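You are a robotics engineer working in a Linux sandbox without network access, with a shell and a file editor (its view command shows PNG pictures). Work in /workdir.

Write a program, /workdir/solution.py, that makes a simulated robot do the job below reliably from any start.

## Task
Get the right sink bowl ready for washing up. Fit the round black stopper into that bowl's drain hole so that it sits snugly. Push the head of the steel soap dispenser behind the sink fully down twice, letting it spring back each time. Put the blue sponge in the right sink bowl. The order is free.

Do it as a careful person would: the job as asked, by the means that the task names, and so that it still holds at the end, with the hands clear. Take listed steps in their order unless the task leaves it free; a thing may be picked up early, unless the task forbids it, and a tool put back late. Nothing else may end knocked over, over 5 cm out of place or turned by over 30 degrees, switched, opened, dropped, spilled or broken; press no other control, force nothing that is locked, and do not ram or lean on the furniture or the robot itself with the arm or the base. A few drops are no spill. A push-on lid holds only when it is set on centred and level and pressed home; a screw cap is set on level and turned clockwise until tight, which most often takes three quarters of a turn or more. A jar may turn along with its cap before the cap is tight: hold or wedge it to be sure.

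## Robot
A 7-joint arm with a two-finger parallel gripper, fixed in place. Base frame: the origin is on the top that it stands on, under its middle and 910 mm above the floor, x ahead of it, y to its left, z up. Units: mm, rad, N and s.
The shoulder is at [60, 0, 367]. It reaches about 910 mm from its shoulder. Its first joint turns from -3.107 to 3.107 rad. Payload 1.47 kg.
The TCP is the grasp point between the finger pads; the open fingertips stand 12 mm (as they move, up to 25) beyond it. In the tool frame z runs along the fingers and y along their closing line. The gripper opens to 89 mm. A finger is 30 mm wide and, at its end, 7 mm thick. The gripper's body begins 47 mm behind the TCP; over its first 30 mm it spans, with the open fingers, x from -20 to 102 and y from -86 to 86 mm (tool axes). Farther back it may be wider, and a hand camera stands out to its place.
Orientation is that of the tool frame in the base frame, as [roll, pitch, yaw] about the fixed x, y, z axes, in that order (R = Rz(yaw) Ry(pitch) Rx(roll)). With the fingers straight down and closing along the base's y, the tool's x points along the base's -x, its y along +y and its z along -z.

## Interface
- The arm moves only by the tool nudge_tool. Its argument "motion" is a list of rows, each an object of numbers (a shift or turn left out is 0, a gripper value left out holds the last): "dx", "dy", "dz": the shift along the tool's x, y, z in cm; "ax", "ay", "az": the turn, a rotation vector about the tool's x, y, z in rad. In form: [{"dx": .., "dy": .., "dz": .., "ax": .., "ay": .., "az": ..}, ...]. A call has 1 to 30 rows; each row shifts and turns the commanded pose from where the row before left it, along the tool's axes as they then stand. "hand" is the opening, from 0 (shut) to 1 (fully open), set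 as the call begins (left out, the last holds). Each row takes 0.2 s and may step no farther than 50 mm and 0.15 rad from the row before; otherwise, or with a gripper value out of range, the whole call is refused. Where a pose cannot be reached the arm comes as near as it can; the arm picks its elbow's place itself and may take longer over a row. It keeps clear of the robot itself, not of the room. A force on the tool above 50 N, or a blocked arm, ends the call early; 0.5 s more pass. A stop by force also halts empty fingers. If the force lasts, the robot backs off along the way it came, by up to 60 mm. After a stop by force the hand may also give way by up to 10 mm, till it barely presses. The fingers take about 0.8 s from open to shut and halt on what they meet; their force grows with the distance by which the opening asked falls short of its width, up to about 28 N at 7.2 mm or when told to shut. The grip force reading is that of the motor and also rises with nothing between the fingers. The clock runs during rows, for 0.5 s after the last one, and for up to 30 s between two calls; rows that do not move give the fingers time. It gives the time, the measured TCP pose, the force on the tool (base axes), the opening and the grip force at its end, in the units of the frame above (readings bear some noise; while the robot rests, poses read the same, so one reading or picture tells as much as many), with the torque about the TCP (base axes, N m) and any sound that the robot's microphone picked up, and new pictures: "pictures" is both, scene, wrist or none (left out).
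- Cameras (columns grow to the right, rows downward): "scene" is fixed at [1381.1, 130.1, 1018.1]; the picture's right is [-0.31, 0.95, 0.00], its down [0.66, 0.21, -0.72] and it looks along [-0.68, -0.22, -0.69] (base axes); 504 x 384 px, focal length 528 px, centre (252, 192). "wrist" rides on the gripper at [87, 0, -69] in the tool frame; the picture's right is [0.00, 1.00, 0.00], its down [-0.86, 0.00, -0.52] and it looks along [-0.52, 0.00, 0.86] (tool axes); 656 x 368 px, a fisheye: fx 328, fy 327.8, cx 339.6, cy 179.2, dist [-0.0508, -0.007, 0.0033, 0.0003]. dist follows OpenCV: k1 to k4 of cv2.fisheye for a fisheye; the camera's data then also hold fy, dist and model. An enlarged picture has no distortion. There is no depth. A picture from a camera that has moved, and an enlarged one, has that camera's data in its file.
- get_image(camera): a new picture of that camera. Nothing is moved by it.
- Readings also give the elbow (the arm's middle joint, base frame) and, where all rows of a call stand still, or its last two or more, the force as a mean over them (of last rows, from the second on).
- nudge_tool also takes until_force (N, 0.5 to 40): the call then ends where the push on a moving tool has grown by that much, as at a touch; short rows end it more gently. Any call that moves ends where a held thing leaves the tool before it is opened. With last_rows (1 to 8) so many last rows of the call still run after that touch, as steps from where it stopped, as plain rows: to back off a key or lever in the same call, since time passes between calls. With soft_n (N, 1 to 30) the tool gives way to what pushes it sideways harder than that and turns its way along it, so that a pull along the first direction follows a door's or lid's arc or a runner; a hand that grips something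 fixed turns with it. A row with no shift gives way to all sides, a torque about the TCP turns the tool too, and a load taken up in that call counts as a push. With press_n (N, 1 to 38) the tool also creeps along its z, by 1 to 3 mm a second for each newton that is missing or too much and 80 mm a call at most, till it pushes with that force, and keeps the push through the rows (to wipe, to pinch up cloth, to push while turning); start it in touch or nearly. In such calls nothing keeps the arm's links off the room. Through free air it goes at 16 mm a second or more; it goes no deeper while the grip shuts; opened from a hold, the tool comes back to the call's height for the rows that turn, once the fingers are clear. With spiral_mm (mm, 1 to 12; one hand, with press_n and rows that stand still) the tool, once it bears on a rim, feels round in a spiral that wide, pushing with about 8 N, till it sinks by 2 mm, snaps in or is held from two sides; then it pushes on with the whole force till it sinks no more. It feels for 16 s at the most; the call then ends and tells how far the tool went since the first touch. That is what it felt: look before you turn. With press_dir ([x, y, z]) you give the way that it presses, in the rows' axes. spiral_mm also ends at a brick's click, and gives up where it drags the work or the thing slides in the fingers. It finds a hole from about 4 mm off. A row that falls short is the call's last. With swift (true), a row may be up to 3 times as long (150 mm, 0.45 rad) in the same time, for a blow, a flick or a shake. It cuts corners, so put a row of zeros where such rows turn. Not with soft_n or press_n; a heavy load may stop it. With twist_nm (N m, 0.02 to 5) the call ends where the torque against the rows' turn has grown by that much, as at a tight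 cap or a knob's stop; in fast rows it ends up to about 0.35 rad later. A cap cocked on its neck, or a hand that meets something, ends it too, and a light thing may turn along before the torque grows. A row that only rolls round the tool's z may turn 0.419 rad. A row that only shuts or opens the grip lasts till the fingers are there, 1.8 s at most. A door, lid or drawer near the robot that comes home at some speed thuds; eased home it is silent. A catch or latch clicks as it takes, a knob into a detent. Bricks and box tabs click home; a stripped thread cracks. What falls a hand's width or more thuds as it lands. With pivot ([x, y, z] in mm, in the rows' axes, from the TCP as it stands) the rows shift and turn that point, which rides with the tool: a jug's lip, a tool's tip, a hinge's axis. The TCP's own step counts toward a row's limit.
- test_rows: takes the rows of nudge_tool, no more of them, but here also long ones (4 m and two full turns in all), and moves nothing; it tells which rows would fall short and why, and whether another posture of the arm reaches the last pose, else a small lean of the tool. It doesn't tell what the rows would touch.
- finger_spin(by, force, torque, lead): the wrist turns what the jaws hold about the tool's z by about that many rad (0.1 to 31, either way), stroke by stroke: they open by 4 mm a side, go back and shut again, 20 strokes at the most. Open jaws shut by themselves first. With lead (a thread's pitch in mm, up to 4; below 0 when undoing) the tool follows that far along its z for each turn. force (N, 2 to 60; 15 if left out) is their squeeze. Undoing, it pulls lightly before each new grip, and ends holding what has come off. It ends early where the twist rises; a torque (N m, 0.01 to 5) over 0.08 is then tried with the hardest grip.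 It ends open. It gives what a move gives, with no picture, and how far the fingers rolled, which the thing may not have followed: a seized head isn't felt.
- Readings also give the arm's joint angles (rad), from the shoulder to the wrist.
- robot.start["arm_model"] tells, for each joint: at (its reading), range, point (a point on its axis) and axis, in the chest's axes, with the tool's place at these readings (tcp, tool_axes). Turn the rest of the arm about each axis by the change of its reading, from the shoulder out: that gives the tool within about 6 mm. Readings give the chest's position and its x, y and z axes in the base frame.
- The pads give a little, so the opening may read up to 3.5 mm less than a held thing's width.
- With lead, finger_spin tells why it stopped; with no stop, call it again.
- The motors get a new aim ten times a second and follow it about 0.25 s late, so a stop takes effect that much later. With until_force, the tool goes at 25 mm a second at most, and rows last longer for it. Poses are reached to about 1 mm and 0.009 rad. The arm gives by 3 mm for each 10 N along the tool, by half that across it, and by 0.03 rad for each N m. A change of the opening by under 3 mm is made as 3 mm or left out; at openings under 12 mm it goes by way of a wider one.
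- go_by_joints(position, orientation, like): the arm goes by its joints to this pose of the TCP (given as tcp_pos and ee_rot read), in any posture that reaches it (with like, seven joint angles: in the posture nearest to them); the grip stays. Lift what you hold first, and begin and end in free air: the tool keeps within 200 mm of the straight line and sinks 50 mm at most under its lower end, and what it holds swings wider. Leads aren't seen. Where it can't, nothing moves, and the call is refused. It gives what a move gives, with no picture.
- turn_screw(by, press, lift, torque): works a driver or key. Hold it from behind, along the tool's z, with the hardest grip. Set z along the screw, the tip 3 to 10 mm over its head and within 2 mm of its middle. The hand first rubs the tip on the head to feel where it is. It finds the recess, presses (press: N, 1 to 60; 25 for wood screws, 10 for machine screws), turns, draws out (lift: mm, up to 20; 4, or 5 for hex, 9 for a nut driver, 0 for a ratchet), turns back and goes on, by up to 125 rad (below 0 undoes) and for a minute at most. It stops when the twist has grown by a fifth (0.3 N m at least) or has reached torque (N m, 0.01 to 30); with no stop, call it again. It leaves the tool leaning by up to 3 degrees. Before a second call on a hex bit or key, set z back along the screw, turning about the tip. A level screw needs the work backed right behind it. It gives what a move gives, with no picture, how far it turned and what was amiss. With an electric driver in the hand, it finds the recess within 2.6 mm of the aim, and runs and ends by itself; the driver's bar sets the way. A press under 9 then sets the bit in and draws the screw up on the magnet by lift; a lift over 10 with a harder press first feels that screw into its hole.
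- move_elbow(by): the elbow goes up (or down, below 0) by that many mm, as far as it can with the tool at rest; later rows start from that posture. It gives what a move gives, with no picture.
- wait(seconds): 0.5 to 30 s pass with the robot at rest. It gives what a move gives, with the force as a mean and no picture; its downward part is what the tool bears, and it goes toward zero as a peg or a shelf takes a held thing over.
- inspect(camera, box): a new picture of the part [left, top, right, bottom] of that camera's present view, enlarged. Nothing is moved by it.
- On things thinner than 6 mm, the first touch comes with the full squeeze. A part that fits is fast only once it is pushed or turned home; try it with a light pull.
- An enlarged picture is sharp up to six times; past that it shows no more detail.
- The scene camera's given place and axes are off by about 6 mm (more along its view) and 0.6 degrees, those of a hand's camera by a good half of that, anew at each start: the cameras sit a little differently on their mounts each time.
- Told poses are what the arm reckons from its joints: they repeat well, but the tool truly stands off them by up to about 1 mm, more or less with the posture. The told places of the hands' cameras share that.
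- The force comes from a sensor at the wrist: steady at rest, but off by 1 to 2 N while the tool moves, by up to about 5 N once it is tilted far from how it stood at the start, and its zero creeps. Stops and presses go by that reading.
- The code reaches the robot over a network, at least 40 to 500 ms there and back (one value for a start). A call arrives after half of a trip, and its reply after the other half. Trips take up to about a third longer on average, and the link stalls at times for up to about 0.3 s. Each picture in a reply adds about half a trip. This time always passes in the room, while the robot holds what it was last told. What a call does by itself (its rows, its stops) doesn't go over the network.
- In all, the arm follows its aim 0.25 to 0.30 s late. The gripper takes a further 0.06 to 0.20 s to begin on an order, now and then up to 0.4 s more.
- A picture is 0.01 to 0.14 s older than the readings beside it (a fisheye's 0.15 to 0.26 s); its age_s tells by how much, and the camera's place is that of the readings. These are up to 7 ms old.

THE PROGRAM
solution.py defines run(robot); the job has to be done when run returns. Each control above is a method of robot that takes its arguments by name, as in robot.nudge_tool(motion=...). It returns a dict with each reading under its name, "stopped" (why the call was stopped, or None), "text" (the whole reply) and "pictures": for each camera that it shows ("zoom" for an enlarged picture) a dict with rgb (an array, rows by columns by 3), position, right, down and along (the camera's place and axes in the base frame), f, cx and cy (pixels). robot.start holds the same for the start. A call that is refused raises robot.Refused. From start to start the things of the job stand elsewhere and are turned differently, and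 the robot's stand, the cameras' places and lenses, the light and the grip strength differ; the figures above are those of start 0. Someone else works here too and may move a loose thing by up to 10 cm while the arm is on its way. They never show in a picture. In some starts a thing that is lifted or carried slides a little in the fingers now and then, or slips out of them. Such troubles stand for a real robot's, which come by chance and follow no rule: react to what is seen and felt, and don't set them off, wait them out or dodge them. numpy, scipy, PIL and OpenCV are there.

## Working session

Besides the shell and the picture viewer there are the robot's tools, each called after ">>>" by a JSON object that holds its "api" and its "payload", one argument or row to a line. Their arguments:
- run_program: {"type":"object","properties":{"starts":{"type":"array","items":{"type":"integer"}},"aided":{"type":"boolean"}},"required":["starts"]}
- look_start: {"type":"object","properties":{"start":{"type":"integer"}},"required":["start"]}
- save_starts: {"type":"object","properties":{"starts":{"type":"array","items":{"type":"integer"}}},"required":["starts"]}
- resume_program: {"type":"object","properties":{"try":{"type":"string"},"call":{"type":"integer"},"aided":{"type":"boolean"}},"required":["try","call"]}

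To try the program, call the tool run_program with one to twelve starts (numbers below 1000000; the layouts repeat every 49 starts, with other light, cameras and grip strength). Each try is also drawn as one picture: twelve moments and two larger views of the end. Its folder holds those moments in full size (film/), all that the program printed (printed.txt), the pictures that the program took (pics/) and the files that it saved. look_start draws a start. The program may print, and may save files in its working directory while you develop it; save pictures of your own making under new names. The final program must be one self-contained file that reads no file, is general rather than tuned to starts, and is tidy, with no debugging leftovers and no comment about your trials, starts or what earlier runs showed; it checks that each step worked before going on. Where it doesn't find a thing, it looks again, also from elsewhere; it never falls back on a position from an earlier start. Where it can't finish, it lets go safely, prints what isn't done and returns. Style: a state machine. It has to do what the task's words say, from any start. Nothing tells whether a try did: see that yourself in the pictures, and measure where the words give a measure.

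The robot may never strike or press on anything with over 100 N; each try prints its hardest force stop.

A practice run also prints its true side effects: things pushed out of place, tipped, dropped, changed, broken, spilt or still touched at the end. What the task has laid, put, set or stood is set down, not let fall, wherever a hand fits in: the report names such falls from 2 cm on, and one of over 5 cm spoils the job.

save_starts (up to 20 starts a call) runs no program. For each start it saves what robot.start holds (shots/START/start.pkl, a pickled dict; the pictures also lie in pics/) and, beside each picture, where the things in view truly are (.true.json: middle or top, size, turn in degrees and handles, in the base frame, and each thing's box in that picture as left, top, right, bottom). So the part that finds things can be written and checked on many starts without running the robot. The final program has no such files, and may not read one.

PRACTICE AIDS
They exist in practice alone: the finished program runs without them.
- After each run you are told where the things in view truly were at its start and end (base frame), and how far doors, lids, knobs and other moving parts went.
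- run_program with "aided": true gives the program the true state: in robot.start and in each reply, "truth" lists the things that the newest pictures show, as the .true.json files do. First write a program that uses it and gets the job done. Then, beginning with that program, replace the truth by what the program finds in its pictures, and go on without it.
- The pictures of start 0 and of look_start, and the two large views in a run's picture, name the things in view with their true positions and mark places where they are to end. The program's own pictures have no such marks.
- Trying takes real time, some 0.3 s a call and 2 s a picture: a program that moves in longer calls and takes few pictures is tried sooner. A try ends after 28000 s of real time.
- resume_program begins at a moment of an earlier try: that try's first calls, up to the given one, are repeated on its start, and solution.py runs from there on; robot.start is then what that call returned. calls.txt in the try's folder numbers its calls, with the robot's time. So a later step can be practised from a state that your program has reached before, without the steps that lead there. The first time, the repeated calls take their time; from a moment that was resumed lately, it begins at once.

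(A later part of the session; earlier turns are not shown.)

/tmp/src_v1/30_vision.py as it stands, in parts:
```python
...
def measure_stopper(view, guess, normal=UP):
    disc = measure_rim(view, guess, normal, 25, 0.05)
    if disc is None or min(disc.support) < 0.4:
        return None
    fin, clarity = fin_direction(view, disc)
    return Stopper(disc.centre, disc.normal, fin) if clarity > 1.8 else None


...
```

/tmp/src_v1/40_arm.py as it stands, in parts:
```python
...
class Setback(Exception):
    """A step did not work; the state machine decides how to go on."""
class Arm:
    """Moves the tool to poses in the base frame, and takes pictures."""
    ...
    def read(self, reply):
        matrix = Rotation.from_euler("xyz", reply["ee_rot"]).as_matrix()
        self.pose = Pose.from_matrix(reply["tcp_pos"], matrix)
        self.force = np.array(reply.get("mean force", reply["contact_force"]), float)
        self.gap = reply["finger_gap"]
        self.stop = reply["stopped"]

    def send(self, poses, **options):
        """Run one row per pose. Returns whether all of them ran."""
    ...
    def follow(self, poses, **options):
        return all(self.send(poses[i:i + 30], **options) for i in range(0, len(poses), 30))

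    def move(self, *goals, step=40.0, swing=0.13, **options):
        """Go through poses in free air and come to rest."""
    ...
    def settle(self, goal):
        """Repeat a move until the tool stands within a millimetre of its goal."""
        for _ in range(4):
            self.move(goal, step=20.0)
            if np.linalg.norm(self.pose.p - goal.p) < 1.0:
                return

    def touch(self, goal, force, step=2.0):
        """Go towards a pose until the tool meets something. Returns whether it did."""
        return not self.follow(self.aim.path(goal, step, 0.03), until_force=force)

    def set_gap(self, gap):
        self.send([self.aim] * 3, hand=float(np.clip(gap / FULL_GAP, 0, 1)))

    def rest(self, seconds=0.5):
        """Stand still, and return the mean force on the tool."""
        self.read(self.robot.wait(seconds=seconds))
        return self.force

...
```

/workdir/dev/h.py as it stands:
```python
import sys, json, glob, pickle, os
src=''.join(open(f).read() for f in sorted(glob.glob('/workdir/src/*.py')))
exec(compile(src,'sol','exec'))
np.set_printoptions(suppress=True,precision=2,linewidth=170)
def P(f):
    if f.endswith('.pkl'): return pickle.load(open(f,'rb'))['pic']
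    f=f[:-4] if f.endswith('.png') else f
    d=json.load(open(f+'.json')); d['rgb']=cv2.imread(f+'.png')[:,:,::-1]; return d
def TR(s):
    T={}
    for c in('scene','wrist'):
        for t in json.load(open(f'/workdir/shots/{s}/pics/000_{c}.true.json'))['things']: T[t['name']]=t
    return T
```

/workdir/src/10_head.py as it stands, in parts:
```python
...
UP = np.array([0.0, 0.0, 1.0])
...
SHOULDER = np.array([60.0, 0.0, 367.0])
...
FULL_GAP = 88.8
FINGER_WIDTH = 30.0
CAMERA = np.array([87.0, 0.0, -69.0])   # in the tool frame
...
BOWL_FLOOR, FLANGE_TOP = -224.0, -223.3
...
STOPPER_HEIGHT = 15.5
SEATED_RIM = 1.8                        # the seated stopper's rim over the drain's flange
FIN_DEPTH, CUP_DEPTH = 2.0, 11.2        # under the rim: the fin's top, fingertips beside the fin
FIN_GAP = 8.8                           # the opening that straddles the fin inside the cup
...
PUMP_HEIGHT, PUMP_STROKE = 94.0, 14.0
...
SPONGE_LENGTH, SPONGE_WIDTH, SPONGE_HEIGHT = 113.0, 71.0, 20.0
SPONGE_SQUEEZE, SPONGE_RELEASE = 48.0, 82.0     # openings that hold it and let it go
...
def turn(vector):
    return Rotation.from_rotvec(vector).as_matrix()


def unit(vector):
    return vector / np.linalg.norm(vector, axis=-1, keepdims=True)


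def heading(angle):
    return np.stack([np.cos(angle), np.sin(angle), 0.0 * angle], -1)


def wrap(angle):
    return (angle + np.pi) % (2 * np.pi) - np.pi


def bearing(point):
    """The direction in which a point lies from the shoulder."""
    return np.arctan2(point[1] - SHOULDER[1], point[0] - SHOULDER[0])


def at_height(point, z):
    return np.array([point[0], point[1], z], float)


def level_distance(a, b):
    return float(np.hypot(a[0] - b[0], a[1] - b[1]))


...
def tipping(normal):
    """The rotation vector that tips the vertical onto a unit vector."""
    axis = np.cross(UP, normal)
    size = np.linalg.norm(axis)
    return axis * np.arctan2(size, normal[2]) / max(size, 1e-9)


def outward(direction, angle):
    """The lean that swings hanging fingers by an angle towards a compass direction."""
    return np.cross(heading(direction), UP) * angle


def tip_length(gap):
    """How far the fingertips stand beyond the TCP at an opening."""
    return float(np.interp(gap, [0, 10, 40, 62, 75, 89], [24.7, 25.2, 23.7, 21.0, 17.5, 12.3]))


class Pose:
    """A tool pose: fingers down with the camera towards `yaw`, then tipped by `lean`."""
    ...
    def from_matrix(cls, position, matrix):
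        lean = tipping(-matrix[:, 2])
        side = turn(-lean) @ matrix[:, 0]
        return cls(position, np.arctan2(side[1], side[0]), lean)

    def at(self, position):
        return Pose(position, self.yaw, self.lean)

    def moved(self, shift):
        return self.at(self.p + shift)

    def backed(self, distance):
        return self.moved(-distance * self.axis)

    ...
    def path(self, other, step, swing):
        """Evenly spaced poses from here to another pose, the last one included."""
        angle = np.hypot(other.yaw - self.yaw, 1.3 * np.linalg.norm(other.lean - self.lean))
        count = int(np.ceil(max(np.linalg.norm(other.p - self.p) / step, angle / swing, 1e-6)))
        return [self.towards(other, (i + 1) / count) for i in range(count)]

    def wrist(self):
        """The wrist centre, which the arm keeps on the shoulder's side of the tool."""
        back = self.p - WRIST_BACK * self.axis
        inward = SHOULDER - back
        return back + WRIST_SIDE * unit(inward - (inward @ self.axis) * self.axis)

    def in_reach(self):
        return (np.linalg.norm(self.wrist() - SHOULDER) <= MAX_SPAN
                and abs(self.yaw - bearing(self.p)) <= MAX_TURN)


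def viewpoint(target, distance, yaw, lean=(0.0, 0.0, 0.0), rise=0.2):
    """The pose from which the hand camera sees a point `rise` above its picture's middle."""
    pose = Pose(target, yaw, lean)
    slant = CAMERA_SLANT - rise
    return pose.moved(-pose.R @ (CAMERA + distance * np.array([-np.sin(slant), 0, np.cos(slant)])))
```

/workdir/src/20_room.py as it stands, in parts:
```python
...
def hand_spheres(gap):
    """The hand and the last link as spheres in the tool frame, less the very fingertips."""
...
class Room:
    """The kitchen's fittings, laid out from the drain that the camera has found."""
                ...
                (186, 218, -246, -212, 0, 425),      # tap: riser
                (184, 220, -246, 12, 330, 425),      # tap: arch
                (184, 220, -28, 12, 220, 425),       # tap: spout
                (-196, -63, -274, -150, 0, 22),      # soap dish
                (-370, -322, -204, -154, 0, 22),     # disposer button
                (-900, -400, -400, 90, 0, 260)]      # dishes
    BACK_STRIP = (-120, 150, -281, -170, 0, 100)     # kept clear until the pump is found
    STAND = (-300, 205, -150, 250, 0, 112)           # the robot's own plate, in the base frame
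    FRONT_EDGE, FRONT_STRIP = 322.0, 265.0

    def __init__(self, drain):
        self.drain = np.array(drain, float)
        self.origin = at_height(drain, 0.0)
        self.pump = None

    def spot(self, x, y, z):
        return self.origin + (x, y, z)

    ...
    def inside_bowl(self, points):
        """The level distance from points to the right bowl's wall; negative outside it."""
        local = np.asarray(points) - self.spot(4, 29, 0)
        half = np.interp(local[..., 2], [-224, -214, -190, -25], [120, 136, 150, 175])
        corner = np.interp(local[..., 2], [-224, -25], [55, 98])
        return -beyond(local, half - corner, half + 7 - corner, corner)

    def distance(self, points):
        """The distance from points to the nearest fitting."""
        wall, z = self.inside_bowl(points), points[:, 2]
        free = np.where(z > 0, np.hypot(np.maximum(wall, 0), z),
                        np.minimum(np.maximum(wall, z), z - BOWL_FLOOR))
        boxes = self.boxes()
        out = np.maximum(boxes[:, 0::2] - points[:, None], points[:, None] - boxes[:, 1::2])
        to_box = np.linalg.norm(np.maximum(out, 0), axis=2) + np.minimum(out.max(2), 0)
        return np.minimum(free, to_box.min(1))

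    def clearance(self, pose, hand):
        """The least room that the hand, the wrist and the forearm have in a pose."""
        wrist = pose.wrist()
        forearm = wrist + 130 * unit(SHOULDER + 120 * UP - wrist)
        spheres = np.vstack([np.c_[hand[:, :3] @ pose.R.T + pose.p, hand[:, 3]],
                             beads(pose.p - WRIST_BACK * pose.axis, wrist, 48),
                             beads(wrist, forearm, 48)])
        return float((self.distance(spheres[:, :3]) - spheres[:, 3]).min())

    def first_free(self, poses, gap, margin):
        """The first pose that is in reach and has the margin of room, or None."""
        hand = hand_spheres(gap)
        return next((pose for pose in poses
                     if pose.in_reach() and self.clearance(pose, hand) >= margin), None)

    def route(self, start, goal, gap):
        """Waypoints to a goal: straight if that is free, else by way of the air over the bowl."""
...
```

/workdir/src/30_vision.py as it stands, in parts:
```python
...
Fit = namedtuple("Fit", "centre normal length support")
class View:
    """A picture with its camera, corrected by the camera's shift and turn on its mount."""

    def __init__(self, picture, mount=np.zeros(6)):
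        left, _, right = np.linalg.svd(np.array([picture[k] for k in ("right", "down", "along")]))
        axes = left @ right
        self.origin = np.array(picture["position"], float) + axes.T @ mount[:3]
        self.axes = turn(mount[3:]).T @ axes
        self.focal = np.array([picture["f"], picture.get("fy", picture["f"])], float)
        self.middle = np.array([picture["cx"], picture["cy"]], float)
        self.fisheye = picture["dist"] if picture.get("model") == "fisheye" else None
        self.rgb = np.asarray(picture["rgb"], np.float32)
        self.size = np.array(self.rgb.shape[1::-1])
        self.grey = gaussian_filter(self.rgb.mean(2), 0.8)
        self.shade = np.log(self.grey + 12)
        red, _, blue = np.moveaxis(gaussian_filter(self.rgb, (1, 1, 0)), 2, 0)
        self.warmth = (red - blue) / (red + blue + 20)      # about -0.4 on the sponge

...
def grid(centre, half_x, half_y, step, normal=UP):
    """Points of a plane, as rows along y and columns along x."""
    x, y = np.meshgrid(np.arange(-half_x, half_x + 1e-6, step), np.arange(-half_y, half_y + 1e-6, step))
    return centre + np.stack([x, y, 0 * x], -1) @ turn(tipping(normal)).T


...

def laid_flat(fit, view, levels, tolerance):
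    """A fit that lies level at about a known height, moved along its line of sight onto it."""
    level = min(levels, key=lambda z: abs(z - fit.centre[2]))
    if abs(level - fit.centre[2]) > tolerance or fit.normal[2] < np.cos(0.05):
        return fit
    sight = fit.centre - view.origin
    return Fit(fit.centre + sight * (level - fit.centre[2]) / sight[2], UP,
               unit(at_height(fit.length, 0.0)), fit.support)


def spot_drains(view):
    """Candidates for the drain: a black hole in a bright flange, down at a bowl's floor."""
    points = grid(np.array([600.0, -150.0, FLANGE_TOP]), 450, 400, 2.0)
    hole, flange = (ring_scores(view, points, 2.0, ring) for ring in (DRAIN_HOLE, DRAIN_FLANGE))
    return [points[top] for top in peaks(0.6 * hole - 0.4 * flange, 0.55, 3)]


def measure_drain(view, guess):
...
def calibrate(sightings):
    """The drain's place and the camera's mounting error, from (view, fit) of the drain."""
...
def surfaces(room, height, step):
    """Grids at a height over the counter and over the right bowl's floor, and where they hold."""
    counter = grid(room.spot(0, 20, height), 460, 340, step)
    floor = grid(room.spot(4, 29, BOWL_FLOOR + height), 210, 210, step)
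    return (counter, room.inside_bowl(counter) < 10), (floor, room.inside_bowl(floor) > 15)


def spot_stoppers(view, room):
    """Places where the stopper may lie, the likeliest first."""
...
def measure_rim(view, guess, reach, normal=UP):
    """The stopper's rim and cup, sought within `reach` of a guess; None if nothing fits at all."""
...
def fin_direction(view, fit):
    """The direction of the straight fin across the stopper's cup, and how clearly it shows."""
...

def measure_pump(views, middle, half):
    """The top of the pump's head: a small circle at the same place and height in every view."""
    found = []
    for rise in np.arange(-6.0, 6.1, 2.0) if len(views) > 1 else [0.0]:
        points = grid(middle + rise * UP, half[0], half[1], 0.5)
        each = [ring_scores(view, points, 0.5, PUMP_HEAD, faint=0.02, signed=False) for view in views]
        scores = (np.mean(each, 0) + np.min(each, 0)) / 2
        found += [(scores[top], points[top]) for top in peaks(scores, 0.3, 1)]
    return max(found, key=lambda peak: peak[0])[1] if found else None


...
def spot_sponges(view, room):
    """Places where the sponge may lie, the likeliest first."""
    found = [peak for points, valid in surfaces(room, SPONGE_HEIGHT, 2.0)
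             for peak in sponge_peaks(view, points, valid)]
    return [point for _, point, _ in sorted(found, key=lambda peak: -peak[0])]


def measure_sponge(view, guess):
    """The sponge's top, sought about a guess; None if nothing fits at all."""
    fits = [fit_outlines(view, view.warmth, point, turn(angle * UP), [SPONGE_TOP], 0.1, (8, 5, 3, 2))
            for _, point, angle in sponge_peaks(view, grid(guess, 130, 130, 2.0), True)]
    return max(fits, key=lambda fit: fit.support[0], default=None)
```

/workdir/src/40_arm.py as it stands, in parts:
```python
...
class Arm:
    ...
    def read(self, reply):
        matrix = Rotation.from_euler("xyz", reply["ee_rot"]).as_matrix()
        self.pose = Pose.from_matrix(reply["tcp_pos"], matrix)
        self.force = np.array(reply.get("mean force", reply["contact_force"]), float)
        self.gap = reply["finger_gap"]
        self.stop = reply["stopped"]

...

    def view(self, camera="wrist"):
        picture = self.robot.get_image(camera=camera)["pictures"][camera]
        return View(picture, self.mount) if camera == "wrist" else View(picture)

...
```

```bash
cd /workdir && python3 - <<'EOF'
h=open('src/10_head.py').read()
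h=h.replace('''SEATED_RIM = 1.8                        # the seated stopper's rim over the drain's flange
''','''RIM_THICKNESS = 2.8                     # seen at a slant, it makes the stopper seem farther off
SEATED_RIM = 2.2                        # the seated stopper's rim over the drain's flange
''')
h=h.replace('''    def wrist(self):''','''    def eye(self):
        return self.p + self.R @ CAMERA

    def wrist(self):''')
open('src/10_head.py','w').write(h)

r=open('src/20_room.py').read()
r=r.replace('''    FRONT_EDGE, FRONT_STRIP = 322.0, 265.0
''','''    FRONT_STRIP = 265.0                              # the middle of the counter before the bowls
''')
r=r.replace('''        self.pump = None

''','''        self.middle = self.spot(4, 29, 0)            # of the right bowl
        self.seat = self.drain + SEATED_RIM * UP     # of the stopper's rim
        self.pump = None

''',1)
r=r.replace("local = np.asarray(points) - self.spot(4, 29, 0)","local = np.asarray(points) - self.middle")
r=r.replace('''    def distance(self, points):''','''    def ground(self, point):
        """The spot under a point, on the counter or on the right bowl's floor."""
        return at_height(point, BOWL_FLOOR if self.inside_bowl(at_height(point, 0.0)) > 0 else 0.0)

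    def distance(self, points):''')
r=r.replace('''    def clearance(self, pose, hand):''','''    def in_sight(self, eye, target, radius):
        """Whether no fitting hides a point, or what lies within a radius of it, from an eye."""
        ends = target + radius * heading(np.arange(6) * np.pi / 3)
        shares = np.linspace(50 / np.linalg.norm(eye - target), 1, 30)[:, None, None]
        return self.distance((ends + shares * (eye - ends)).reshape(-1, 3)).min() > 0

    def clearance(self, pose, hand):''')
open('src/20_room.py','w').write(r)

v=open('src/30_vision.py').read()
v=v.replace('''    def __init__(self, picture, mount=np.zeros(6)):
''','''    def __init__(self, picture, camera="wrist", mount=np.zeros(6)):
        self.camera = camera
''')
a=v.index('def laid_flat('); b=v.index('def spot_drains')
v=v[:a]+v[b:]
v=v.replace("floor = grid(room.spot(4, 29, BOWL_FLOOR + height), 210, 210, step)","floor = grid(at_height(room.middle, BOWL_FLOOR + height), 210, 210, step)")
v=v.replace('''def measure_pump(''','''def measure_stopper(view, guess, reach=25):
    """The upright stopper with its fin's direction, or None if it is not near the guess."""
    fit = measure_rim(view, guess, reach)
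    if fit is None or min(fit.support) < 0.5:
        return None
    fin, clarity = fin_direction(view, fit)
    if clarity < 1.5:
        return None
    sight = view.origin - fit.centre
    centre = fit.centre + RIM_THICKNESS * at_height(sight, 0.0) / sight[2]
    return Fit(centre, UP if fit.normal[2] > np.cos(0.035) else fit.normal, fin, fit.support)


def measure_pump(''')
v=v.replace('''    """The sponge's top, sought about a guess; None if nothing fits at all."""''','''    """The sponge's top, or None if it is not near the guess."""''')
v=v.replace('''    return max(fits, key=lambda fit: fit.support[0], default=None)
''','''    return max((fit for fit in fits if fit.support[0] > 0.55), key=lambda fit: fit.support, default=None)
''')
open('src/30_vision.py','w').write(v)

m=open('src/40_arm.py').read()
m=m.replace('''        self.gap = reply["finger_gap"]
''','''        self.gap, self.grip = reply["finger_gap"], reply["finger_force"]
''')
a=m.index('    def view(self')
m=m[:a]+'''    def seen(self, picture, camera):
        return View(picture, camera, self.mount * (camera == "wrist"))

    def view(self, camera="wrist"):
        return self.seen(self.robot.get_image(camera=camera)["pictures"][camera], camera)

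    def zoom(self, point, radius, overview=None):
        """An enlarged picture of what lies within a radius of a point of the present view."""
        overview = overview or self.view()
        box = overview.box(point, radius)
        if box is None:
            return overview
        reply = self.robot.inspect(camera=overview.camera, box=box)
        return self.seen(reply["pictures"]["zoom"], overview.camera)
'''
open('src/40_arm.py','w').write(m)
EOF
cat > src/50_plan.py <<'EOF'


# ---------------------------------------------------------------- planning

SpongeGrip = namedtuple("SpongeGrip", "pose offset pitch")


def fin_poses(stopper, pitch):
    """Both ways to straddle the fin, the hand tipped along it by `pitch`; the plainer first."""
    tilt = turn(tipping(stopper.normal))
    fin = stopper.length @ tilt
    yaw, facing = np.arctan2(fin[1], fin[0]), bearing(stopper.centre)
    sides = sorted((yaw, yaw + np.pi), key=lambda side: abs(wrap(side - facing)))
    return [in_cup(stopper, Pose.from_matrix(
        stopper.centre, tilt @ Pose(stopper.centre, side, outward(side, pitch)).R)) for side in sides]


def in_cup(stopper, pose):
    """A pose of the same orientation with the straddling fingertips down in the stopper's cup."""
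    slant = np.linalg.norm(np.cross(pose.axis, stopper.normal))
    tips = stopper.centre - (CUP_DEPTH - 12 * slant) * stopper.normal
    return pose.at(tips - tip_length(FIN_GAP) * pose.axis)


def seating_lean(room):
    """The least outward lean with which the hand reaches down to the drain."""
    facing = bearing(room.drain)
    for angle in np.arange(0.0, 0.5, 0.02):
        if Pose(room.drain + 8 * UP, facing, outward(facing, angle)).in_reach():
            return float(angle)
    return 0.5


def plan_stopper_drag(stopper, room):
    """A leaning pose in the cup and the shift that brings the stopper into the open, or None."""
    if stopper.centre[2] > 0:
        goal = room.spot(0, min(room.FRONT_STRIP, stopper.centre[1] - room.origin[1] + 20), 0)
        goal[0] = np.clip(stopper.centre[0], 340.0, 700.0)
    else:
        goal = room.spot(-10, 80, 0)
    shift = at_height(goal - stopper.centre, 0.0)
    leans = [outward(direction, angle) for angle in np.arange(0.0, 0.7, 0.04)
             for direction in (bearing(stopper.centre), np.arctan2(-shift[1], -shift[0]))]
    pose = room.first_free((in_cup(stopper, Pose(base.p, base.yaw, lean))
                            for lean, base in product(leans, fin_poses(stopper, 0.0))), FIN_GAP, -5)
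    return None if pose is None or np.linalg.norm(shift) < 5 else (pose, shift)


def sponge_pose(top, yaw, offset, pitch, skew=0.0):
    """Fingers across a level sponge's width, `offset` from its middle along the heading `yaw`.

    The hand is tipped along the fingers' plane by `pitch` and turned off square by `skew`.
    """
    pose = Pose(top, yaw + skew, outward(yaw + skew, pitch))
    tip = tip_length(SPONGE_SQUEEZE)
    pad = np.array(list(product(np.linspace(-0.5, 0.5, 9) * FINGER_WIDTH, [0], tip - np.arange(30))))
    pad = pad @ pose.R.T
    lowest = pad[:, 2].min()
    contact = pad[pad[:, 2] < lowest + SPONGE_HEIGHT - 2].mean(0)
    return pose.moved(offset * heading(yaw) - at_height(contact, lowest + SPONGE_HEIGHT - 2))


def sponge_approach(pose):
    """The poses through which the open fingers come down round the sponge."""
    return [pose.moved(20 * UP).backed(35), pose.moved(20 * UP), pose]


def plan_sponge_grip(sponge, room):
    """The plainest grip that has room and is in reach, or None."""
    def cost(choice):
        _, offset, pitch, skew = choice
        return abs(offset) / 120 + abs(pitch) + 0.3 * max(-pitch, 0) + 3 * abs(skew)

    yaw = np.arctan2(sponge.length[1], sponge.length[0])
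    hand = hand_spheres(FULL_GAP)
    choices = sorted(product((yaw, yaw + np.pi), (0, -12, 12, -24, 24, -34, 34),
                             np.arange(-0.6, 0.91, 0.15), np.arange(-0.36, 0.37, 0.09)), key=cost)
    for margin in (10.0, 4.0):
        for side, offset, pitch, skew in choices:
            if abs(offset) + SPONGE_WIDTH / 2 * abs(skew) > 36:
                continue
            pose = sponge_pose(sponge.centre, side, offset, pitch, skew)
            if pose.in_reach() and all(room.clearance(stage, hand) >= margin
                                       for stage in reversed(sponge_approach(pose))):
                return SpongeGrip(pose, offset, pitch)
    return None


def plan_sponge_drag(sponge, room):
    """Shut fingertips on the sponge's top and the shift that brings it into the open, or None."""
    if sponge.centre[2] > 0:
        return None
    towards = at_height(room.spot(4, 60, 0) - sponge.centre, 0.0)
    shift = unit(towards) * min(np.linalg.norm(towards), 55.0)
    away = np.arctan2(-shift[1], -shift[0])
    poses = (Pose(sponge.centre, away + side, outward(away, lean)).backed(tip_length(0))
             for lean, side in product((0.0, 0.15, 0.3, 0.45), np.arange(-6, 6) * np.pi / 6))
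    pose = room.first_free((pose for pose in poses if pose.moved(shift).in_reach()), 0.0, 10)
    return None if pose is None else (pose, shift)


def plan_sponge_rest(room, grip, yaw_now):
    """Where to lay the held sponge flat on the bowl's floor beside the drain: (pose, top) or None.

    Where the bowl has no room for the grip's pitch, the sponge swivels flat between the pads.
    """
    footprint = np.array(list(product(np.linspace(-0.5, 0.5, 7) * SPONGE_LENGTH,
                                      np.linspace(-0.5, 0.5, 3) * SPONGE_WIDTH, [3 - SPONGE_HEIGHT])))
    spots = []
    for x, y, yaw in product(range(-96, 101, 8), range(-16, 131, 8), np.arange(-12, 12) * np.pi / 12):
        top = room.spot(x, y, BOWL_FLOOR + SPONGE_HEIGHT)
        outline = top + footprint @ turn(yaw * UP).T
        free = min(room.inside_bowl(outline).min() + 5,
                   np.linalg.norm(outline[:, :2] - room.drain[:2], axis=1).min() - 45)
        if free >= 5:
            spots.append((abs(yaw - yaw_now) - min(free, 16) / 4, top, yaw))
    spots.sort(key=lambda spot: spot[0])
    hand = hand_spheres(SPONGE_RELEASE)
    for swivel in (0.0, 0.1, 0.2, 0.3, 0.45, 0.6, 0.75, 0.9):
        for _, top, yaw in spots:
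            pose = sponge_pose(top, yaw, grip.offset, grip.pitch - np.copysign(swivel, grip.pitch))
            if pose.in_reach() and all(room.clearance(pose.moved(rise * UP), hand) >= 10
                                       for rise in (0, 40, 120, 240)):
                return pose, top
    return None
EOF
cat > src/60_job.py <<'EOF'


# ---------------------------------------------------------------- the job

class Job:
    """The state machine. Each state does one step, checks it and names the next state."""

    # Part of the job: (the state that begins it, how often it may be begun).
    PARTS = {"stopper": ("find_stopper", 10), "pump": ("find_pump", 4), "sponge": ("find_sponge", 10)}

    def __init__(self, robot):
        self.robot = robot
        self.arm = Arm(robot)
        self.room = None
        self.begun = Counter()
        self.done = set()
        self.last_seen = {}             # thing: where to look for it first
        self.holding = None             # the thing in the fingers
        self.stopper = self.sponge = None
        self.stopper_in_hand = None     # its centre in the tool frame
        self.sponge_grip = None
        self.centrings = self.presses = 0

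    def run(self):
        state = "take_posture"
        while state:
            try:
                state = getattr(self, state)()
            except (Setback, self.robot.Refused) as setback:
                print(f"{state}: {setback}")
                state = {"withdraw": None, "recover": "next_part"}.get(state, "recover")
        self.report()

    def report(self):
        left = {"stopper": "the stopper is not seated in the drain",
                "pump": f"the soap pump was pressed home {self.presses} of 2 times",
                "sponge": "the sponge is not set down in the right bowl"}
        for part, text in left.items():
            if part not in self.done:
                print("Not done:", text)
        if self.done == set(left):
            print("Done: the stopper is seated, the pump pressed twice, the sponge in the bowl.")

    # ---- shared moves

    def travel(self, goal, gap=None):
        """Go to a pose round the fittings, setting the opening on the way."""
        options = {} if gap is None else {"hand": gap / FULL_GAP}
        self.arm.move(*self.room.route(self.arm.aim, goal, max(gap or 0, self.arm.gap)), **options)

    def look_at(self, target, distance, yaw, radius=0.0):
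        """Take a steep, open view of a point with the hand camera, as near a heading as it can be."""
        choices = sorted(product(np.arange(-3.0, 3.1, 0.5), (0.0, 0.15, 0.3, 0.45, 0.6), (0, 60, 140)),
                         key=lambda choice: abs(choice[0]) + 3 * choice[1] + choice[2] / 50)
        poses = [viewpoint(target, distance + farther, yaw + off, outward(bearing(target), lean))
                 for off, lean, farther in choices]
        pose = self.room.first_free((pose for spread in (radius, radius / 2, 0.0) for pose in poses
                                     if self.room.in_sight(pose.eye(), target, spread)), FULL_GAP, 18)
        if pose is None:
            raise Setback("there is no place from which to look")
        self.travel(pose, FULL_GAP)
        return self.arm.view()

    def search(self, thing, places):
        """Pictures in which to seek a loose thing: its last place, the given ones, the room."""
        last = self.last_seen.pop(thing, None)
        if last is not None:
            yield self.look_at(last, 340, self.arm.aim.yaw, 60)
        for place, yaw in places:
            yield self.look_at(place, 450, yaw)
        self.travel(Pose(self.room.spot(-180, 0, 400), 0.0))
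        yield self.arm.view("scene")

    def still_holding(self):
        arm = self.arm
        if self.holding == "stopper":
            return 1.2 < arm.gap < 6
        return self.holding == "sponge" and arm.grip > 1.5 and arm.gap < SPONGE_WIDTH

    def check_hold(self):
        if not self.still_holding():
            raise Setback(f"the {self.holding} is not between the fingers")

    def let_go(self):
        self.arm.set_gap(FIN_GAP if self.holding == "stopper" else SPONGE_RELEASE)
        self.holding = None

    # ---- getting the bearings

    def take_posture(self):
        self.arm.move(self.arm.aim.at((360, -40, 480)))
        self.arm.take_posture(Pose((380, 60, 440), np.pi / 2))
        return "next_part"

    def next_part(self):
        if self.room is None:
            self.begun["drain"] += 1
            return "find_drain" if self.begun["drain"] <= 3 else None
        for part, (state, tries) in self.PARTS.items():
            if part not in self.done and self.begun[part] < tries:
                self.begun[part] += 1
                return state
        return "withdraw"

    def find_drain(self):
        """Find the right bowl's drain, and calibrate the hand camera on it from three sides."""
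        arm = self.arm
        for place in ((380, 60, 440), (440, -20, 480), (340, -60, 500)):
            arm.move(Pose(place, np.pi / 2))
            for guess in spot_drains(arm.view()) or spot_drains(arm.view("scene")):
                arm.move(viewpoint(guess, 640, np.pi / 2).moved((-70, 0, 0)))
                drain = measure_drain(arm.zoom(guess, 110), guess)
                if drain is not None:
                    return self.calibrate_on(at_height(drain.centre, FLANGE_TOP))
        raise Setback("no drain was seen")

    def calibrate_on(self, guess):
        self.room, sightings = Room(guess), []
        self.arm.mount = np.zeros(6)
        for distance, yaw in ((380, 1.5), (300, 0.0), (300, -1.6), (220, -1.6)):
            view = self.arm.zoom(guess, 75, self.look_at(guess, distance, yaw, 50))
            drain = measure_drain(view, guess)
            if drain is not None:
                sightings.append((view, drain))
        if len(sightings) < 3:
            self.travel(Pose(self.room.spot(-120, 100, 440), np.pi / 2))
            self.room = None
            raise Setback("the drain did not show from enough sides")
        drain, self.arm.mount = calibrate(sightings)
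        self.room = Room(drain)
        return "next_part"

    # ---- the stopper

    def find_stopper(self):
        room = self.room
        places = [(room.spot(-40, 230, 0), 1.5), (room.spot(0, 30, -150), 1.5),
                  (room.spot(-40, 200, 0), -1.5), (room.spot(0, 30, -150), -1.5),
                  (room.spot(-180, 100, 0), 0.0)]
        for view in self.search("stopper", places):
            guesses = spot_stoppers(view, room)[:3] + [room.seat]
            rims = (measure_rim(self.arm.zoom(guess, 85, view), guess, 25)
                    for guess in guesses if view.box(guess, 85))
            rim = next((rim for rim in rims if rim and min(rim.support) > 0.45), None)
            self.stopper = rim and self.examine_stopper(rim.centre)
            if self.stopper:
                self.last_seen["stopper"] = self.stopper.centre
                return "grip_stopper"
        self.begun["stopper"] += 4
        raise Setback("the stopper was not seen")

    def examine_stopper(self, guess):
        """The stopper's pose from close by, or None if it is not near the guess."""
        for distance, side in ((200, 0.0), (220, 1.2)):
            view = self.look_at(guess, distance, bearing(guess) + side, 45)
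            stopper = measure_stopper(self.arm.zoom(guess, 72, view), guess)
            if stopper is not None:
                return stopper
        return None

    def enter_cup(self, pose):
        """Lower the straddling fingers into the stopper's cup, after a last look at it."""
        arm, stopper = self.arm, self.stopper
        self.travel(pose.backed(45), FIN_GAP)
        rim = measure_rim(arm.zoom(stopper.centre, 62), stopper.centre, 8, stopper.normal)
        if rim is None or sum(rim.support) < 0.8 or np.linalg.norm(rim.centre - stopper.centre) > 6:
            raise Setback("the stopper is no longer where it was")
        along, across = pose.R[:, 0], pose.R[:, 1]
        pose = pose.moved(0.5 * ((rim.centre - stopper.centre) @ across) * across)
        for shift in (0 * along, 2 * along, -2 * along, 1.6 * across, -1.6 * across):
            arm.settle(pose.moved(shift).backed(14))
            arm.touch(pose.moved(shift).backed(-5), 3.5, step=1.2)
            if (pose.p - arm.pose.p) @ pose.axis < 3.5:
                return
            arm.move(arm.aim.backed(8))
        raise Setback("the fingers did not get into the stopper's cup")

    def pinch_fin(self):
        arm = self.arm
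        arm.set_gap(0)
        self.holding = "stopper"
        self.check_hold()
        self.stopper_in_hand = (self.stopper.centre - arm.pose.p) @ arm.pose.R * (1, 0, 1)

    def grip_stopper(self):
        pose = self.room.first_free(fin_poses(self.stopper, seating_lean(self.room)), FIN_GAP, -5)
        if pose is None:
            return "drag_stopper"
        self.enter_cup(pose)
        self.pinch_fin()
        self.arm.move(self.arm.aim.moved(20 * UP), step=8.0)
        self.check_hold()
        return "carry_stopper"

    def drag_stopper(self):
        """Slide a stopper that cannot be gripped where it lies to a place where it can."""
        arm, plan = self.arm, plan_stopper_drag(self.stopper, self.room)
        if plan is None:
            raise Setback("the stopper lies out of reach")
        pose, shift = plan
        self.enter_cup(pose)
        arm.touch(arm.aim.moved(shift), 12.0, step=5.0)
        self.last_seen["stopper"] = self.stopper.centre + at_height(arm.pose.p - pose.p, 0.0)
        arm.move(arm.aim.backed(40), step=10.0)
        return "next_part"

    def seating_pose(self, yaw):
        """The tool's pose that has the held stopper level in its seat."""
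        pose = Pose(self.room.seat, yaw, outward(yaw, seating_lean(self.room)))
        return pose.moved(-pose.R @ self.stopper_in_hand)

    def carry_stopper(self):
        """Carry it low along the counter, squarely over the bowl's edge and down to the drain."""
        arm, room = self.arm, self.room
        start, facing = arm.aim, bearing(room.drain)
        swing = 0.0 if seating_lean(room) else 2.0
        over = self.seating_pose(np.clip(start.yaw, facing - swing, facing + swing)).moved(22 * UP)
        stops = [start.p]
        if start.p[2] > 0:
            if start.p[0] > room.origin[0] + 90:
                stops += [room.spot(x, room.FRONT_STRIP, start.p[2])
                          for x in (start.p[0] - room.origin[0] - 20, 50)]
            stops += [np.clip(stops[-1], room.spot(-50, -30, 0), room.spot(50, 90, start.p[2])),
                      at_height(over.p, start.p[2] - 30)]
        arm.move(*[start.at(stop) for stop in stops[1:]], over, step=22.0, swing=0.09)
        self.check_hold()
        return "seat_stopper"

    def seat_stopper(self):
        """Lower it into the drain, feeling for the hole if it stands on the edge, and press it home."""
        arm = self.arm
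        seat = self.seating_pose(arm.aim.yaw)
        arm.settle(seat.moved(18 * UP))
        arm.touch(seat.moved(-6 * UP), 5.0, step=1.5)
        if arm.pose.p[2] - seat.p[2] > 3:
            self.check_hold()
            arm.send([arm.aim] * 5, press_n=10.0, spiral_mm=7.0, press_dir=(-arm.aim.R[2]).tolist())
            arm.aim = arm.pose
        return "press_stopper"

    def press_stopper(self):
        arm = self.arm
        self.check_hold()
        arm.touch(arm.aim.moved(-16 * UP), 16.0, step=0.8)
        self.let_go()
        self.last_seen["stopper"] = self.room.seat
        arm.move(arm.aim.backed(30), step=8.0)
        return "check_stopper"

    def check_stopper(self):
        """See that it lies level, at its full depth and in the middle of the drain."""
        seat = self.room.seat
        self.done.discard("stopper")
        self.stopper = stopper = self.examine_stopper(seat)
        if stopper is None or stopper.centre[2] > seat[2] + 3 or level_distance(stopper.centre, seat) > 7:
            raise Setback("the stopper does not sit in the drain")
        level = stopper.normal[2] > np.cos(0.05)
        if (level_distance(stopper.centre, seat) > 2.2 or not level) and self.centrings < 3:
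            return "centre_stopper"
        if not level:
            raise Setback("the stopper sits crooked in the drain")
        self.done.add("stopper")
        return "next_part"

    def centre_stopper(self):
        """Slide a stopper that sits to one side of the drain to its middle."""
        arm, room = self.arm, self.room
        self.centrings += 1
        self.last_seen["stopper"] = room.seat
        pose = room.first_free(fin_poses(self.stopper, seating_lean(room)), FIN_GAP, -5)
        if pose is None:
            return "drag_stopper"
        self.enter_cup(pose)
        self.pinch_fin()
        arm.settle(self.seating_pose(arm.aim.yaw).moved(3 * UP))
        return "press_stopper"

    # ---- the soap pump

    def find_pump(self):
        """Find the pump's head on the strip behind the bowl, from two sides."""
        middle = self.room.spot(0, -225, PUMP_HEIGHT)
        turned = 0.3 * (self.begun["pump"] - 1)
        views = [self.arm.zoom(middle, 140, self.look_at(middle, 250, yaw))
                 for yaw in (np.pi / 2 - turned, -np.pi / 2 + turned)]
        self.room.pump = measure_pump(views, middle, (150, 60))
        if self.room.pump is None:
            raise Setback("the soap pump was not seen")
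        return "press_pump" if self.presses < 2 else "check_pump"

    def press_pump(self):
        """Push the head down with the shut fingers until it comes to its hard stop."""
        arm, head = self.arm, self.room.pump
        facing = bearing(head)
        poses = (Pose(head, facing, outward(facing, lean)).backed(tip_length(0))
                 for lean in np.arange(0.0, 0.5, 0.02))
        top = next((pose for pose in poses if pose.in_reach()), None)
        if top is None:
            raise Setback("the soap pump is out of reach")
        self.travel(top.moved(30 * UP), 0.0)
        arm.settle(top.moved(8 * UP))
        zero, trace, bottomed = arm.rest(), [], False
        push, depth = np.zeros(3), -8.0
        while not bottomed and depth < PUMP_STROKE + 8 and len(trace) < 30:
            step = np.clip(min(max(PUMP_STROKE - depth, 3.0), (43 - push[2]) / 3.5), 1.0, 10.0)
            goal = arm.aim.moved(at_height(0.08 * push, -step))     # gives way to a sideways push
            if not arm.follow(arm.aim.path(goal, 3.5, 0.1) + [goal] * 2):
                break
            push, depth = arm.force - zero, top.p[2] - arm.pose.p[2]
            trace.append((push[2], depth))
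            stalled = any(push[2] - force > 8 and depth - deep < 0.9 for force, deep in trace)
            bottomed = push[2] > 40 or stalled and depth > PUMP_STROKE / 2
        arm.move(top.moved(30 * UP), step=6.0)
        if not bottomed or abs(depth - PUMP_STROKE) > 6:
            raise Setback("the pump's head did not go down to its stop")
        self.presses += 1
        return "check_pump"

    def check_pump(self):
        """See that the head has sprung back to its full height."""
        head = self.room.pump
        view = self.look_at(head, 230, -np.pi / 2)
        for _ in range(3):
            seen = measure_pump([self.arm.zoom(head, 45, view)], head, (25, 25))
            if seen is not None and level_distance(seen, head) < 2.5:
                break
            self.arm.rest(1.5)
        else:
            raise Setback("the pump's head was not seen back up")
        if self.presses < 2:
            return "press_pump"
        self.done.add("pump")
        return "next_part"

    # ---- the sponge

    def find_sponge(self):
        room = self.room
        places = [(room.spot(40, -150, 0), -1.5), (room.spot(0, 30, -150), 1.5),
                  (room.spot(60, -120, 0), 1.5), (room.spot(0, 30, -150), -1.5),
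                  (room.spot(-150, 0, 0), 0.0)]
        for view in self.search("sponge", places):
            for guess in spot_sponges(view, room)[:2]:
                self.sponge = self.examine_sponge(guess)
                if self.sponge:
                    self.last_seen["sponge"] = self.sponge.centre
                    return "grip_sponge"
        self.begun["sponge"] += 4
        raise Setback("the sponge was not seen")

    def examine_sponge(self, guess):
        """The sponge's top from close by, or None if it is not near the guess."""
        for yaw in (self.arm.aim.yaw, self.arm.aim.yaw + 2.0):
            view = self.look_at(guess, 290, yaw, 60)
            sponge = measure_sponge(self.arm.zoom(guess, 115, view), guess)
            if sponge is not None:
                ground = self.room.ground(sponge.centre)[2] + SPONGE_HEIGHT
                if sponge.centre[2] > ground + 8:
                    return sponge
                sight = sponge.centre - view.origin
                return sponge._replace(centre=view.origin + sight * (ground - view.origin[2]) / sight[2])
        return None

    def grip_sponge(self):
        arm, sponge = self.arm, self.sponge
        self.sponge_grip = plan_sponge_grip(sponge, self.room)
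        if self.sponge_grip is None:
            return "drag_sponge"
        ready, above, pose = sponge_approach(self.sponge_grip.pose)
        self.travel(ready, FULL_GAP)
        again = measure_sponge(arm.view(), sponge.centre)
        if again is None or level_distance(again.centre, sponge.centre) > 7:
            raise Setback("the sponge is no longer where it was")
        arm.move(above, step=15.0)
        if arm.touch(pose, 5.0, step=4.0) and arm.pose.p[2] - pose.p[2] > 6:
            raise Setback("the fingers met something on their way round the sponge")
        arm.set_gap(SPONGE_SQUEEZE)
        self.holding = "sponge"
        self.check_hold()
        arm.move(arm.aim.moved(18 * UP), step=7.0)
        self.check_hold()
        return "carry_sponge"

    def drag_sponge(self):
        """Slide a sponge that cannot be gripped where it lies to a place where it can."""
        arm, plan = self.arm, plan_sponge_drag(self.sponge, self.room)
        if plan is None:
            raise Setback("there is no room to grip the sponge")
        pose, shift = plan
        self.travel(pose.moved(30 * UP), 0.0)
        arm.touch(pose.moved(-10 * UP), 4.0, step=2.0)
        arm.touch(arm.aim.moved(shift - 2 * UP), 15.0, step=5.0)
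        self.last_seen["sponge"] = self.sponge.centre + shift
        arm.move(arm.aim.moved(40 * UP), step=10.0)
        return "next_part"

    def carry_sponge(self):
        """Carry it over the bowl, lower it onto the floor and let go of it there."""
        arm, room = self.arm, self.room
        plan = plan_sponge_rest(room, self.sponge_grip, arm.aim.yaw)
        if plan is None:
            raise Setback("there is no room to lay the sponge down")
        (rest, top), start = plan, arm.aim
        if start.p[2] > 0:
            over = room.spot(0, 10, 60)
            stops = [start.moved((0, 100, 10)), start.at(over), rest.at(over), rest.at(at_height(rest.p, 20))]
        else:
            stops = room.route(start, rest.moved(18 * UP), SPONGE_SQUEEZE)[:-1]
        arm.move(*stops, rest.moved(18 * UP), step=22.0, swing=0.1)
        arm.touch(rest.moved(-1.0 * UP), 10.0, step=4.0)
        self.check_hold()
        self.let_go()
        self.last_seen["sponge"] = top
        arm.move(arm.aim.moved(60 * UP), step=15.0)
        return "check_sponge"

    def check_sponge(self):
        sponge = self.examine_sponge(self.last_seen["sponge"])
        if sponge is None or sponge.centre[2] > BOWL_FLOOR + SPONGE_WIDTH:
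            raise Setback("the sponge does not lie on the bowl's floor")
        self.done.add("sponge")
        return "check_stopper" if "stopper" in self.done else "next_part"

    # ---- endings

    def recover(self):
        """After a setback, set down what is still held, and get clear."""
        arm, room = self.arm, self.room
        arm.rest(1.0)
        arm.aim = arm.pose
        if self.holding:
            ground = room.ground(arm.pose.p)
            self.last_seen[self.holding] = ground + 20 * UP
            if self.still_holding():
                arm.touch(arm.aim.at(ground + 10 * UP), 6.0, step=5.0)
            self.let_go()
        if room is not None:
            arm.move(arm.aim.backed(25), step=10.0)
        return "next_part"

    def withdraw(self):
        self.travel(Pose(self.room.spot(-140, 60, 330), 0.0), FULL_GAP)
        return None


def run(robot):
    Job(robot).run()
EOF
cat > dev/wrap.py <<'EOF'

# ======== development logging (not part of the final program)
import json as _json, builtins as _b, traceback as _tb
np.set_printoptions(suppress=True, precision=1, linewidth=200)
_L = []
def _p(*a): _L.append(' '.join(str(x) for x in a))
def print(*a): _p(*a); _b.print(*[str(x)[:110] for x in a])
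def _f(x):
    if isinstance(x, tuple) and hasattr(x, '_fields'): return type(x).__name__+'('+' '.join(_f(v) for v in x)+')'
    if isinstance(x, Pose): return 'Pose(%s yaw %.2f lean %s)' % (x.p, x.yaw, np.array2string(x.lean[:2], precision=2))
    if isinstance(x, (list, tuple)): return '['+' '.join(_f(v) for v in x)+']'
    if isinstance(x, np.ndarray): return np.array2string(x, precision=2 if np.abs(x).max() <= 1.01 else 1)
    if isinstance(x, float): return '%.2f' % x
    return str(x)
_S = {'truth': {}, 'n': 0, 'state': '', 'clock': 0, 'pics': []}
def _log(name, show=lambda r: r):
    if name not in globals(): return
    fn = globals()[name]
    def w(*a, **k):
        r = fn(*a, **k); _p('    ', name, '#%d' % _S['n'], _f(show(r))); return r
    globals()[name] = w
for _n in ('spot_stoppers','spot_sponges','measure_rim','measure_stopper','measure_pump','plan_sponge_grip','plan_sponge_rest','plan_sponge_drag','plan_stopper_drag','measure_sponge','measure_underside'): _log(_n)
_log('calibrate', lambda r: (r[0], r[1][:3], r[1][3:]*1000)); _log('fin_direction', lambda r: r[1])
class _R:
    def __init__(s, r): s.r = r; s.start = r.start; s.Refused = r.Refused
    def __getattr__(s, n):
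        fn = getattr(s.r, n)
        def w(**k):
            k = _fault(s.r, n, k)
            d = fn(**k); _S['n'] += 1; _S['clock'] = d.get('clock', _S['clock'])
            if n == 'nudge_tool' and (d['stopped'] or _S['state'] in ('press_pump',) or len(k) > 1 and len(k['motion']) < 6):
                _p('       #%d' % _S['n'], d['tcp_pos'], 'F', d['contact_force'], 'gap', d['finger_gap'], d['finger_force'], *['%s=%.2f' % (a, b) for a, b in k.items() if a not in ('motion', 'press_dir')], (d['stopped'] or '')[:46])
            for t in d.get('truth') or []:
                if t['name'] in ('sink stopper', 'scrub sponge'):
                    key = [t['centre'], t.get('yaw'), t.get('tilt'), t.get('corners') and np.array(t['corners']).astype(int).tolist()]
                    if _S['truth'].get(t['name'], [0])[:3] != key[:3]: _p('     TRUE', t['name'][5:], *[str(v).replace(' ', '') for v in key if v is not None])
                    _S['truth'][t['name']] = key
            for c, pic in (d.get('pictures') or {}).items():
                _S['pics'].append(dict(n=_S['n'], state=_S['state'], cam=c, position=[float(v) for v in pic['position']], f=float(pic['f']), cx=float(pic['cx']), truth=dict(_S['truth']), mount=_S['job'].arm.mount.tolist()))
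            if 'sound' in d.get('text', ''): _p('       SOUND', [l for l in d['text'].split('\n') if 'sound' in l])
            return d
        return w
def _fault(r, n, k): return k
def _state(name):
    fn = getattr(Job, name)
    def w(self, *a):
        _S['state'] = name; _p('==', name, 't=%.0f' % _S['clock'], '#%d' % _S['n']); return fn(self, *a)
    setattr(Job, name, w)
for _n in [n for n in vars(Job) if n.split('_')[0] in ('find','grip','drag','carry','seat','check','press','lay','recover','withdraw','right','turn','nudge','centre','topple','flip') and n != 'check_hold']: _state(_n)
def run(robot):
    try:
        _S['job'] = Job(_R(robot)); _S['job'].run()
    except Exception:
        _p(_tb.format_exc()); raise
    finally:
        open('log.txt', 'w').write('\n'.join(_L) + '\n'); _json.dump(_S['pics'], open('meta.json', 'w'))
EOF
cat > /tmp/a.py <<'EOF'
exec(open('/workdir/dev/h.py').read())
import time
for Dx in (521,571,621,671):
    room=Room([Dx,-201.5,-223.3]); room.pump=np.array([Dx-2,-426,94.])
    t=time.time(); g=plan_sponge_grip(Fit(np.array([Dx+110,-390,20.]),UP,np.array([0,1.,0]),[1]),room); t1=time.time()-t
    print(Dx,g and (g.pose.p,round(g.pose.yaw,2),g.offset,round(g.pitch,2),room.clearance(g.pose,hand_spheres(88.8))),t1)
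    t=time.time(); r=plan_sponge_rest(room,g,g.pose.yaw); print('   ',r[0].p,r[0].yaw,np.linalg.norm(r[0].lean),r[1],time.time()-t)
for f in ['012_start41/pics/154_zoom','012_start41/pics/119_zoom','012_start41/pics/123_zoom','012_start41/pics/143_wrist','012_start41/pics/153_wrist','012_start41/pics/151_wrist','012_start41/pics/106_wrist','011_start0/pics/105_zoom','011_start0/pics/107_wrist','011_start0/pics/102_wrist']:
    v=View(P('/workdir/runs/'+f)); room=Room([521 if '41' in f else 571,-201.5,-223.3]); t=time.time()
    s=spot_sponges(v,room); print(f,s,round(time.time()-t,1)); 
    if s: print('    ',measure_sponge(v,s[0]))
EOF
python3 /tmp/a.py; ./build.sh wrap
```

```text
521 (array([ 629.8 , -361.66,   28.85]), np.float64(-1.3), -24, np.float64(0.75), 10.398685854513069) 0.2899188995361328
    [ 570.75 -138.19 -195.15] 1.0471975511965979 0.7500000000000001 [ 585.  -113.5 -204. ] 0.4296598434448242
571 (array([ 679.8 , -361.66,   28.85]), np.float64(-1.3), -24, np.float64(0.75), 10.398685854513044) 0.21777629852294922
    [ 620.75 -138.19 -195.15] 1.0471975511965979 0.7500000000000001 [ 635.  -113.5 -204. ] 0.423076868057251
621 (array([ 729.8 , -361.66,   28.85]), np.float64(-1.3), -24, np.float64(0.75), 10.398685854513058) 0.14603519439697266
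    [ 670.87 -137.97 -194.84] 1.0471975511965974 0.6500000000000001 [ 685.  -113.5 -204. ] 0.5472133159637451
671 None 0.28726768493652344Traceback (most recent call last):
  File "/tmp/a.py", line 7, in <module>
    t=time.time(); r=plan_sponge_rest(room,g,g.pose.yaw); print('   ',r[0].p,r[0].yaw,np.linalg.norm(r[0].lean),r[1],time.time()-t)
                                             ^^^^^^
AttributeError: 'NoneType' object has no attribute 'pose'
```

```bash
cd /workdir && cat > /tmp/a.py <<'EOF'
exec(open('/workdir/dev/h.py').read())
hand=hand_spheres(88.8)
for Dx in (571,671):
  room=Room([Dx,-201.5,-223.3]); room.pump=np.array([Dx-2,-426,94.])
  for skew in (0,0.09,0.18,0.27,0.36):
    for off in (-12,-24,-32):
        row=[]
        for pitch in (0.15,0.3,0.45,0.6,0.75,0.9):
            pose=sponge_pose(np.array([Dx+110,-390,20.]),-np.pi/2,off,pitch,skew)
            cs=[room.clearance(s,hand) for s in sponge_approach(pose)]
            sp=hand[:,:3]@pose.R.T+pose.p; d=room.distance(sp)-hand[:,3]
            row.append('%3.0f %3.0f %3.0f %s%s'%(*cs,'*' if pose.in_reach() else ' ',hand[d.argmin(),:3].astype(int) if Dx==571 and skew==0 else int(np.linalg.norm(pose.wrist()-SHOULDER))))
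        print(Dx,skew,off,' | '.join(row))
EOF
python3 /tmp/a.py
```

```text
571 0 -12  -2  -2  -7  [  0 -65 -50] |   7  -1  -7 *[  0 -65 -50] |   9   4  -6 *[  0 -65 -50] |  10   3  -0 *[  0 -60 -44] |   9   4   4 *[  0 -55 -38] |   9   7   7 *[  0 -55 -38]
571 0 -24   3  -1  -7 *[  0 -65 -50] |  11   5  -2 *[  0 -65 -50] |  12   7   5 *[  0 -60 -44] |  12   8   8 *[  8 -51 -18] |  14   8   8 *[  8 -51 -18] |  17   8   8 *[  8 -51 -11]
571 0 -32  10   5  -3 *[  0 -65 -50] |  12   8   6 *[  0 -60 -44] |  14   8   8 *[  8 -51 -11] |  17   8   8 *[  8 -51  -4] |  20   8   8 *[  8 -51  -4] |  24   8   8 *[  8 -51  -4]
571 0.09 -12   1  -1  -6 *637 |  11   5  -5 *620 |  13   6   1 *606 |  12   7   6 *597 |  12   8   8 *591 |  14   8   8 *589
571 0.09 -24  10   5  -4 *631 |  12   7   4 *615 |  14   8   8 *601 |  16   8   8 *592 |  19   8   8 *587 |  23   8   8 *586
571 0.09 -32  11   7   3 *628 |  14   7   7 *611 |  18   8   8 *598 |  21   8   8 *589 |  25   8   8 *584 |  29   9   9 *583
571 0.18 -12   1  -1  -4 *635 |   8   3  -1 *615 |  14   6   7 *599 |  15   8   8 *588 |  17   9   9 *581 |  19   9   9 *577
571 0.18 -24  11   7   2 *629 |  14   8   8 *610 |  17   8   8 *594 |  20   8   8 *583 |  24   9   9 *576 |  28   9   9 *574
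571 0.18 -32  12   7   7 *625 |  17   8   8 *606 |  22   9   9 *591 |  26  10  10 *580 |  30  10  10 *574 |  35  11  11 *571
571 0.27 -12  -3  -5  -5 *632 |   4  -2   5 *610 |  11   2   9 *593 |  17   4  10 *580 |  21   6  10 *571 |  25   8  10 *567
571 0.27 -24   9   6   7 *627 |  16   9   9 *605 |  21   9   9 *588 |  25  10  10 *575 |  29  10  10 *567 |  33  11  11 *563
571 0.27 -32  14   9   9 *623 |  20  10  10 *602 |  26  11  11 *584 |  31  13  13 *572 |  35  14  14 *564 |  40  15  15 *560
571 0.36 -12  -8 -10  -8 *630 |  -1  -5   2 *606 |   6  -3   6 *587 |  12   1  11 *573 |  17   2  12 *563 |  22   5  12 *558
571 0.36 -24   4   2   4 *624 |  11   6  10 *601 |  18   8  11 *582 |  24  10  12 *568 |  29  11  13 *558 |  34  13  14 *554
571 0.36 -32  12  10  11 *621 |  19  13  13 *597 |  26  15  15 *578 |  32  16  16 *565 |  37  18  18 *556 |  42  19  17 *551
671 0 -12  -2  -2  -7  728 |   7  -1  -7  715 |   9   4  -6  704 |  10   3  -0  698 |   9   4   4  694 |   9   7   7  694
671 0 -24   3  -1  -7  723 |  11   5  -2  710 |  12   7   5  700 |  12   8   8  694 |  14   8   8  691 |  17   8   8  691
671 0 -32  10   5  -3  720 |  12   8   6  707 |  14   8   8  698 |  17   8   8  692 |  20   8   8  689 |  24   8   8  689
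671 0.09 -12   1  -1  -6  725 |  11   5  -5  709 |  13   6   1  696 |  12   7   6  687 |  12   8   8  682 |  14   8   8  680
671 0.09 -24  10   5  -4  720 |  12   7   4  704 |  14   8   8  692 |  16   8   8  684 |  19   8   8  679 |  23   8   8  677
671 0.09 -32  11   7   3  717 |  14   7   7  701 |  18   8   8  689 |  21   8   8  681 |  25   8   8  676 |  29   9   9  675
671 0.18 -12   1  -1  -4  722 |   8   3  -1  704 |  14   6   7  689 |  15   8   8  678 |  17   9   9  671 |  19   9   9  667
671 0.18 -24  11   7   2  717 |  14   8   8  699 |  17   8   8  685 |  20   8   8  674 |  24   9   9  667 |  28   9   9  664
671 0.18 -32  12   7   7  714 |  17   8   8  696 |  22   9   9  682 |  26  10  10  671 |  30  10  10  665 |  35  11  11  662
671 0.27 -12  -3  -5  -5  720 |   4  -2   5  699 |  11   2   9  682 |  17   4  10  669 |  21   6  10  661 |  25   8  10  656
671 0.27 -24   9   6   7  715 |  16   9   9  694 |  21   9   9  678 |  25  10  10  665 |  29  10  10  657 |  33  11  11  652
671 0.27 -32  14   9   9  711 |  20  10  10  691 |  26  11  11  675 |  31  13  13  662 |  35  14  14  654 |  40  15  15  650
671 0.36 -12  -8 -10  -8  718 |  -1  -5   2  695 |   6  -3   6  676 |  12   1  11  661 |  17   2  12  651 |  22   5  12  646
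671 0.36 -24   4   2   4  712 |  11   6  10  690 |  18   8  11  671 |  24  10  12  657 |  29  11  13  647 |  34  13  14  642
671 0.36 -32  12  10  11  709 |  19  13  13  687 |  26  15  15  668 |  32  16  16  654 |  37  18  18  645 |  42  19  17  640
```

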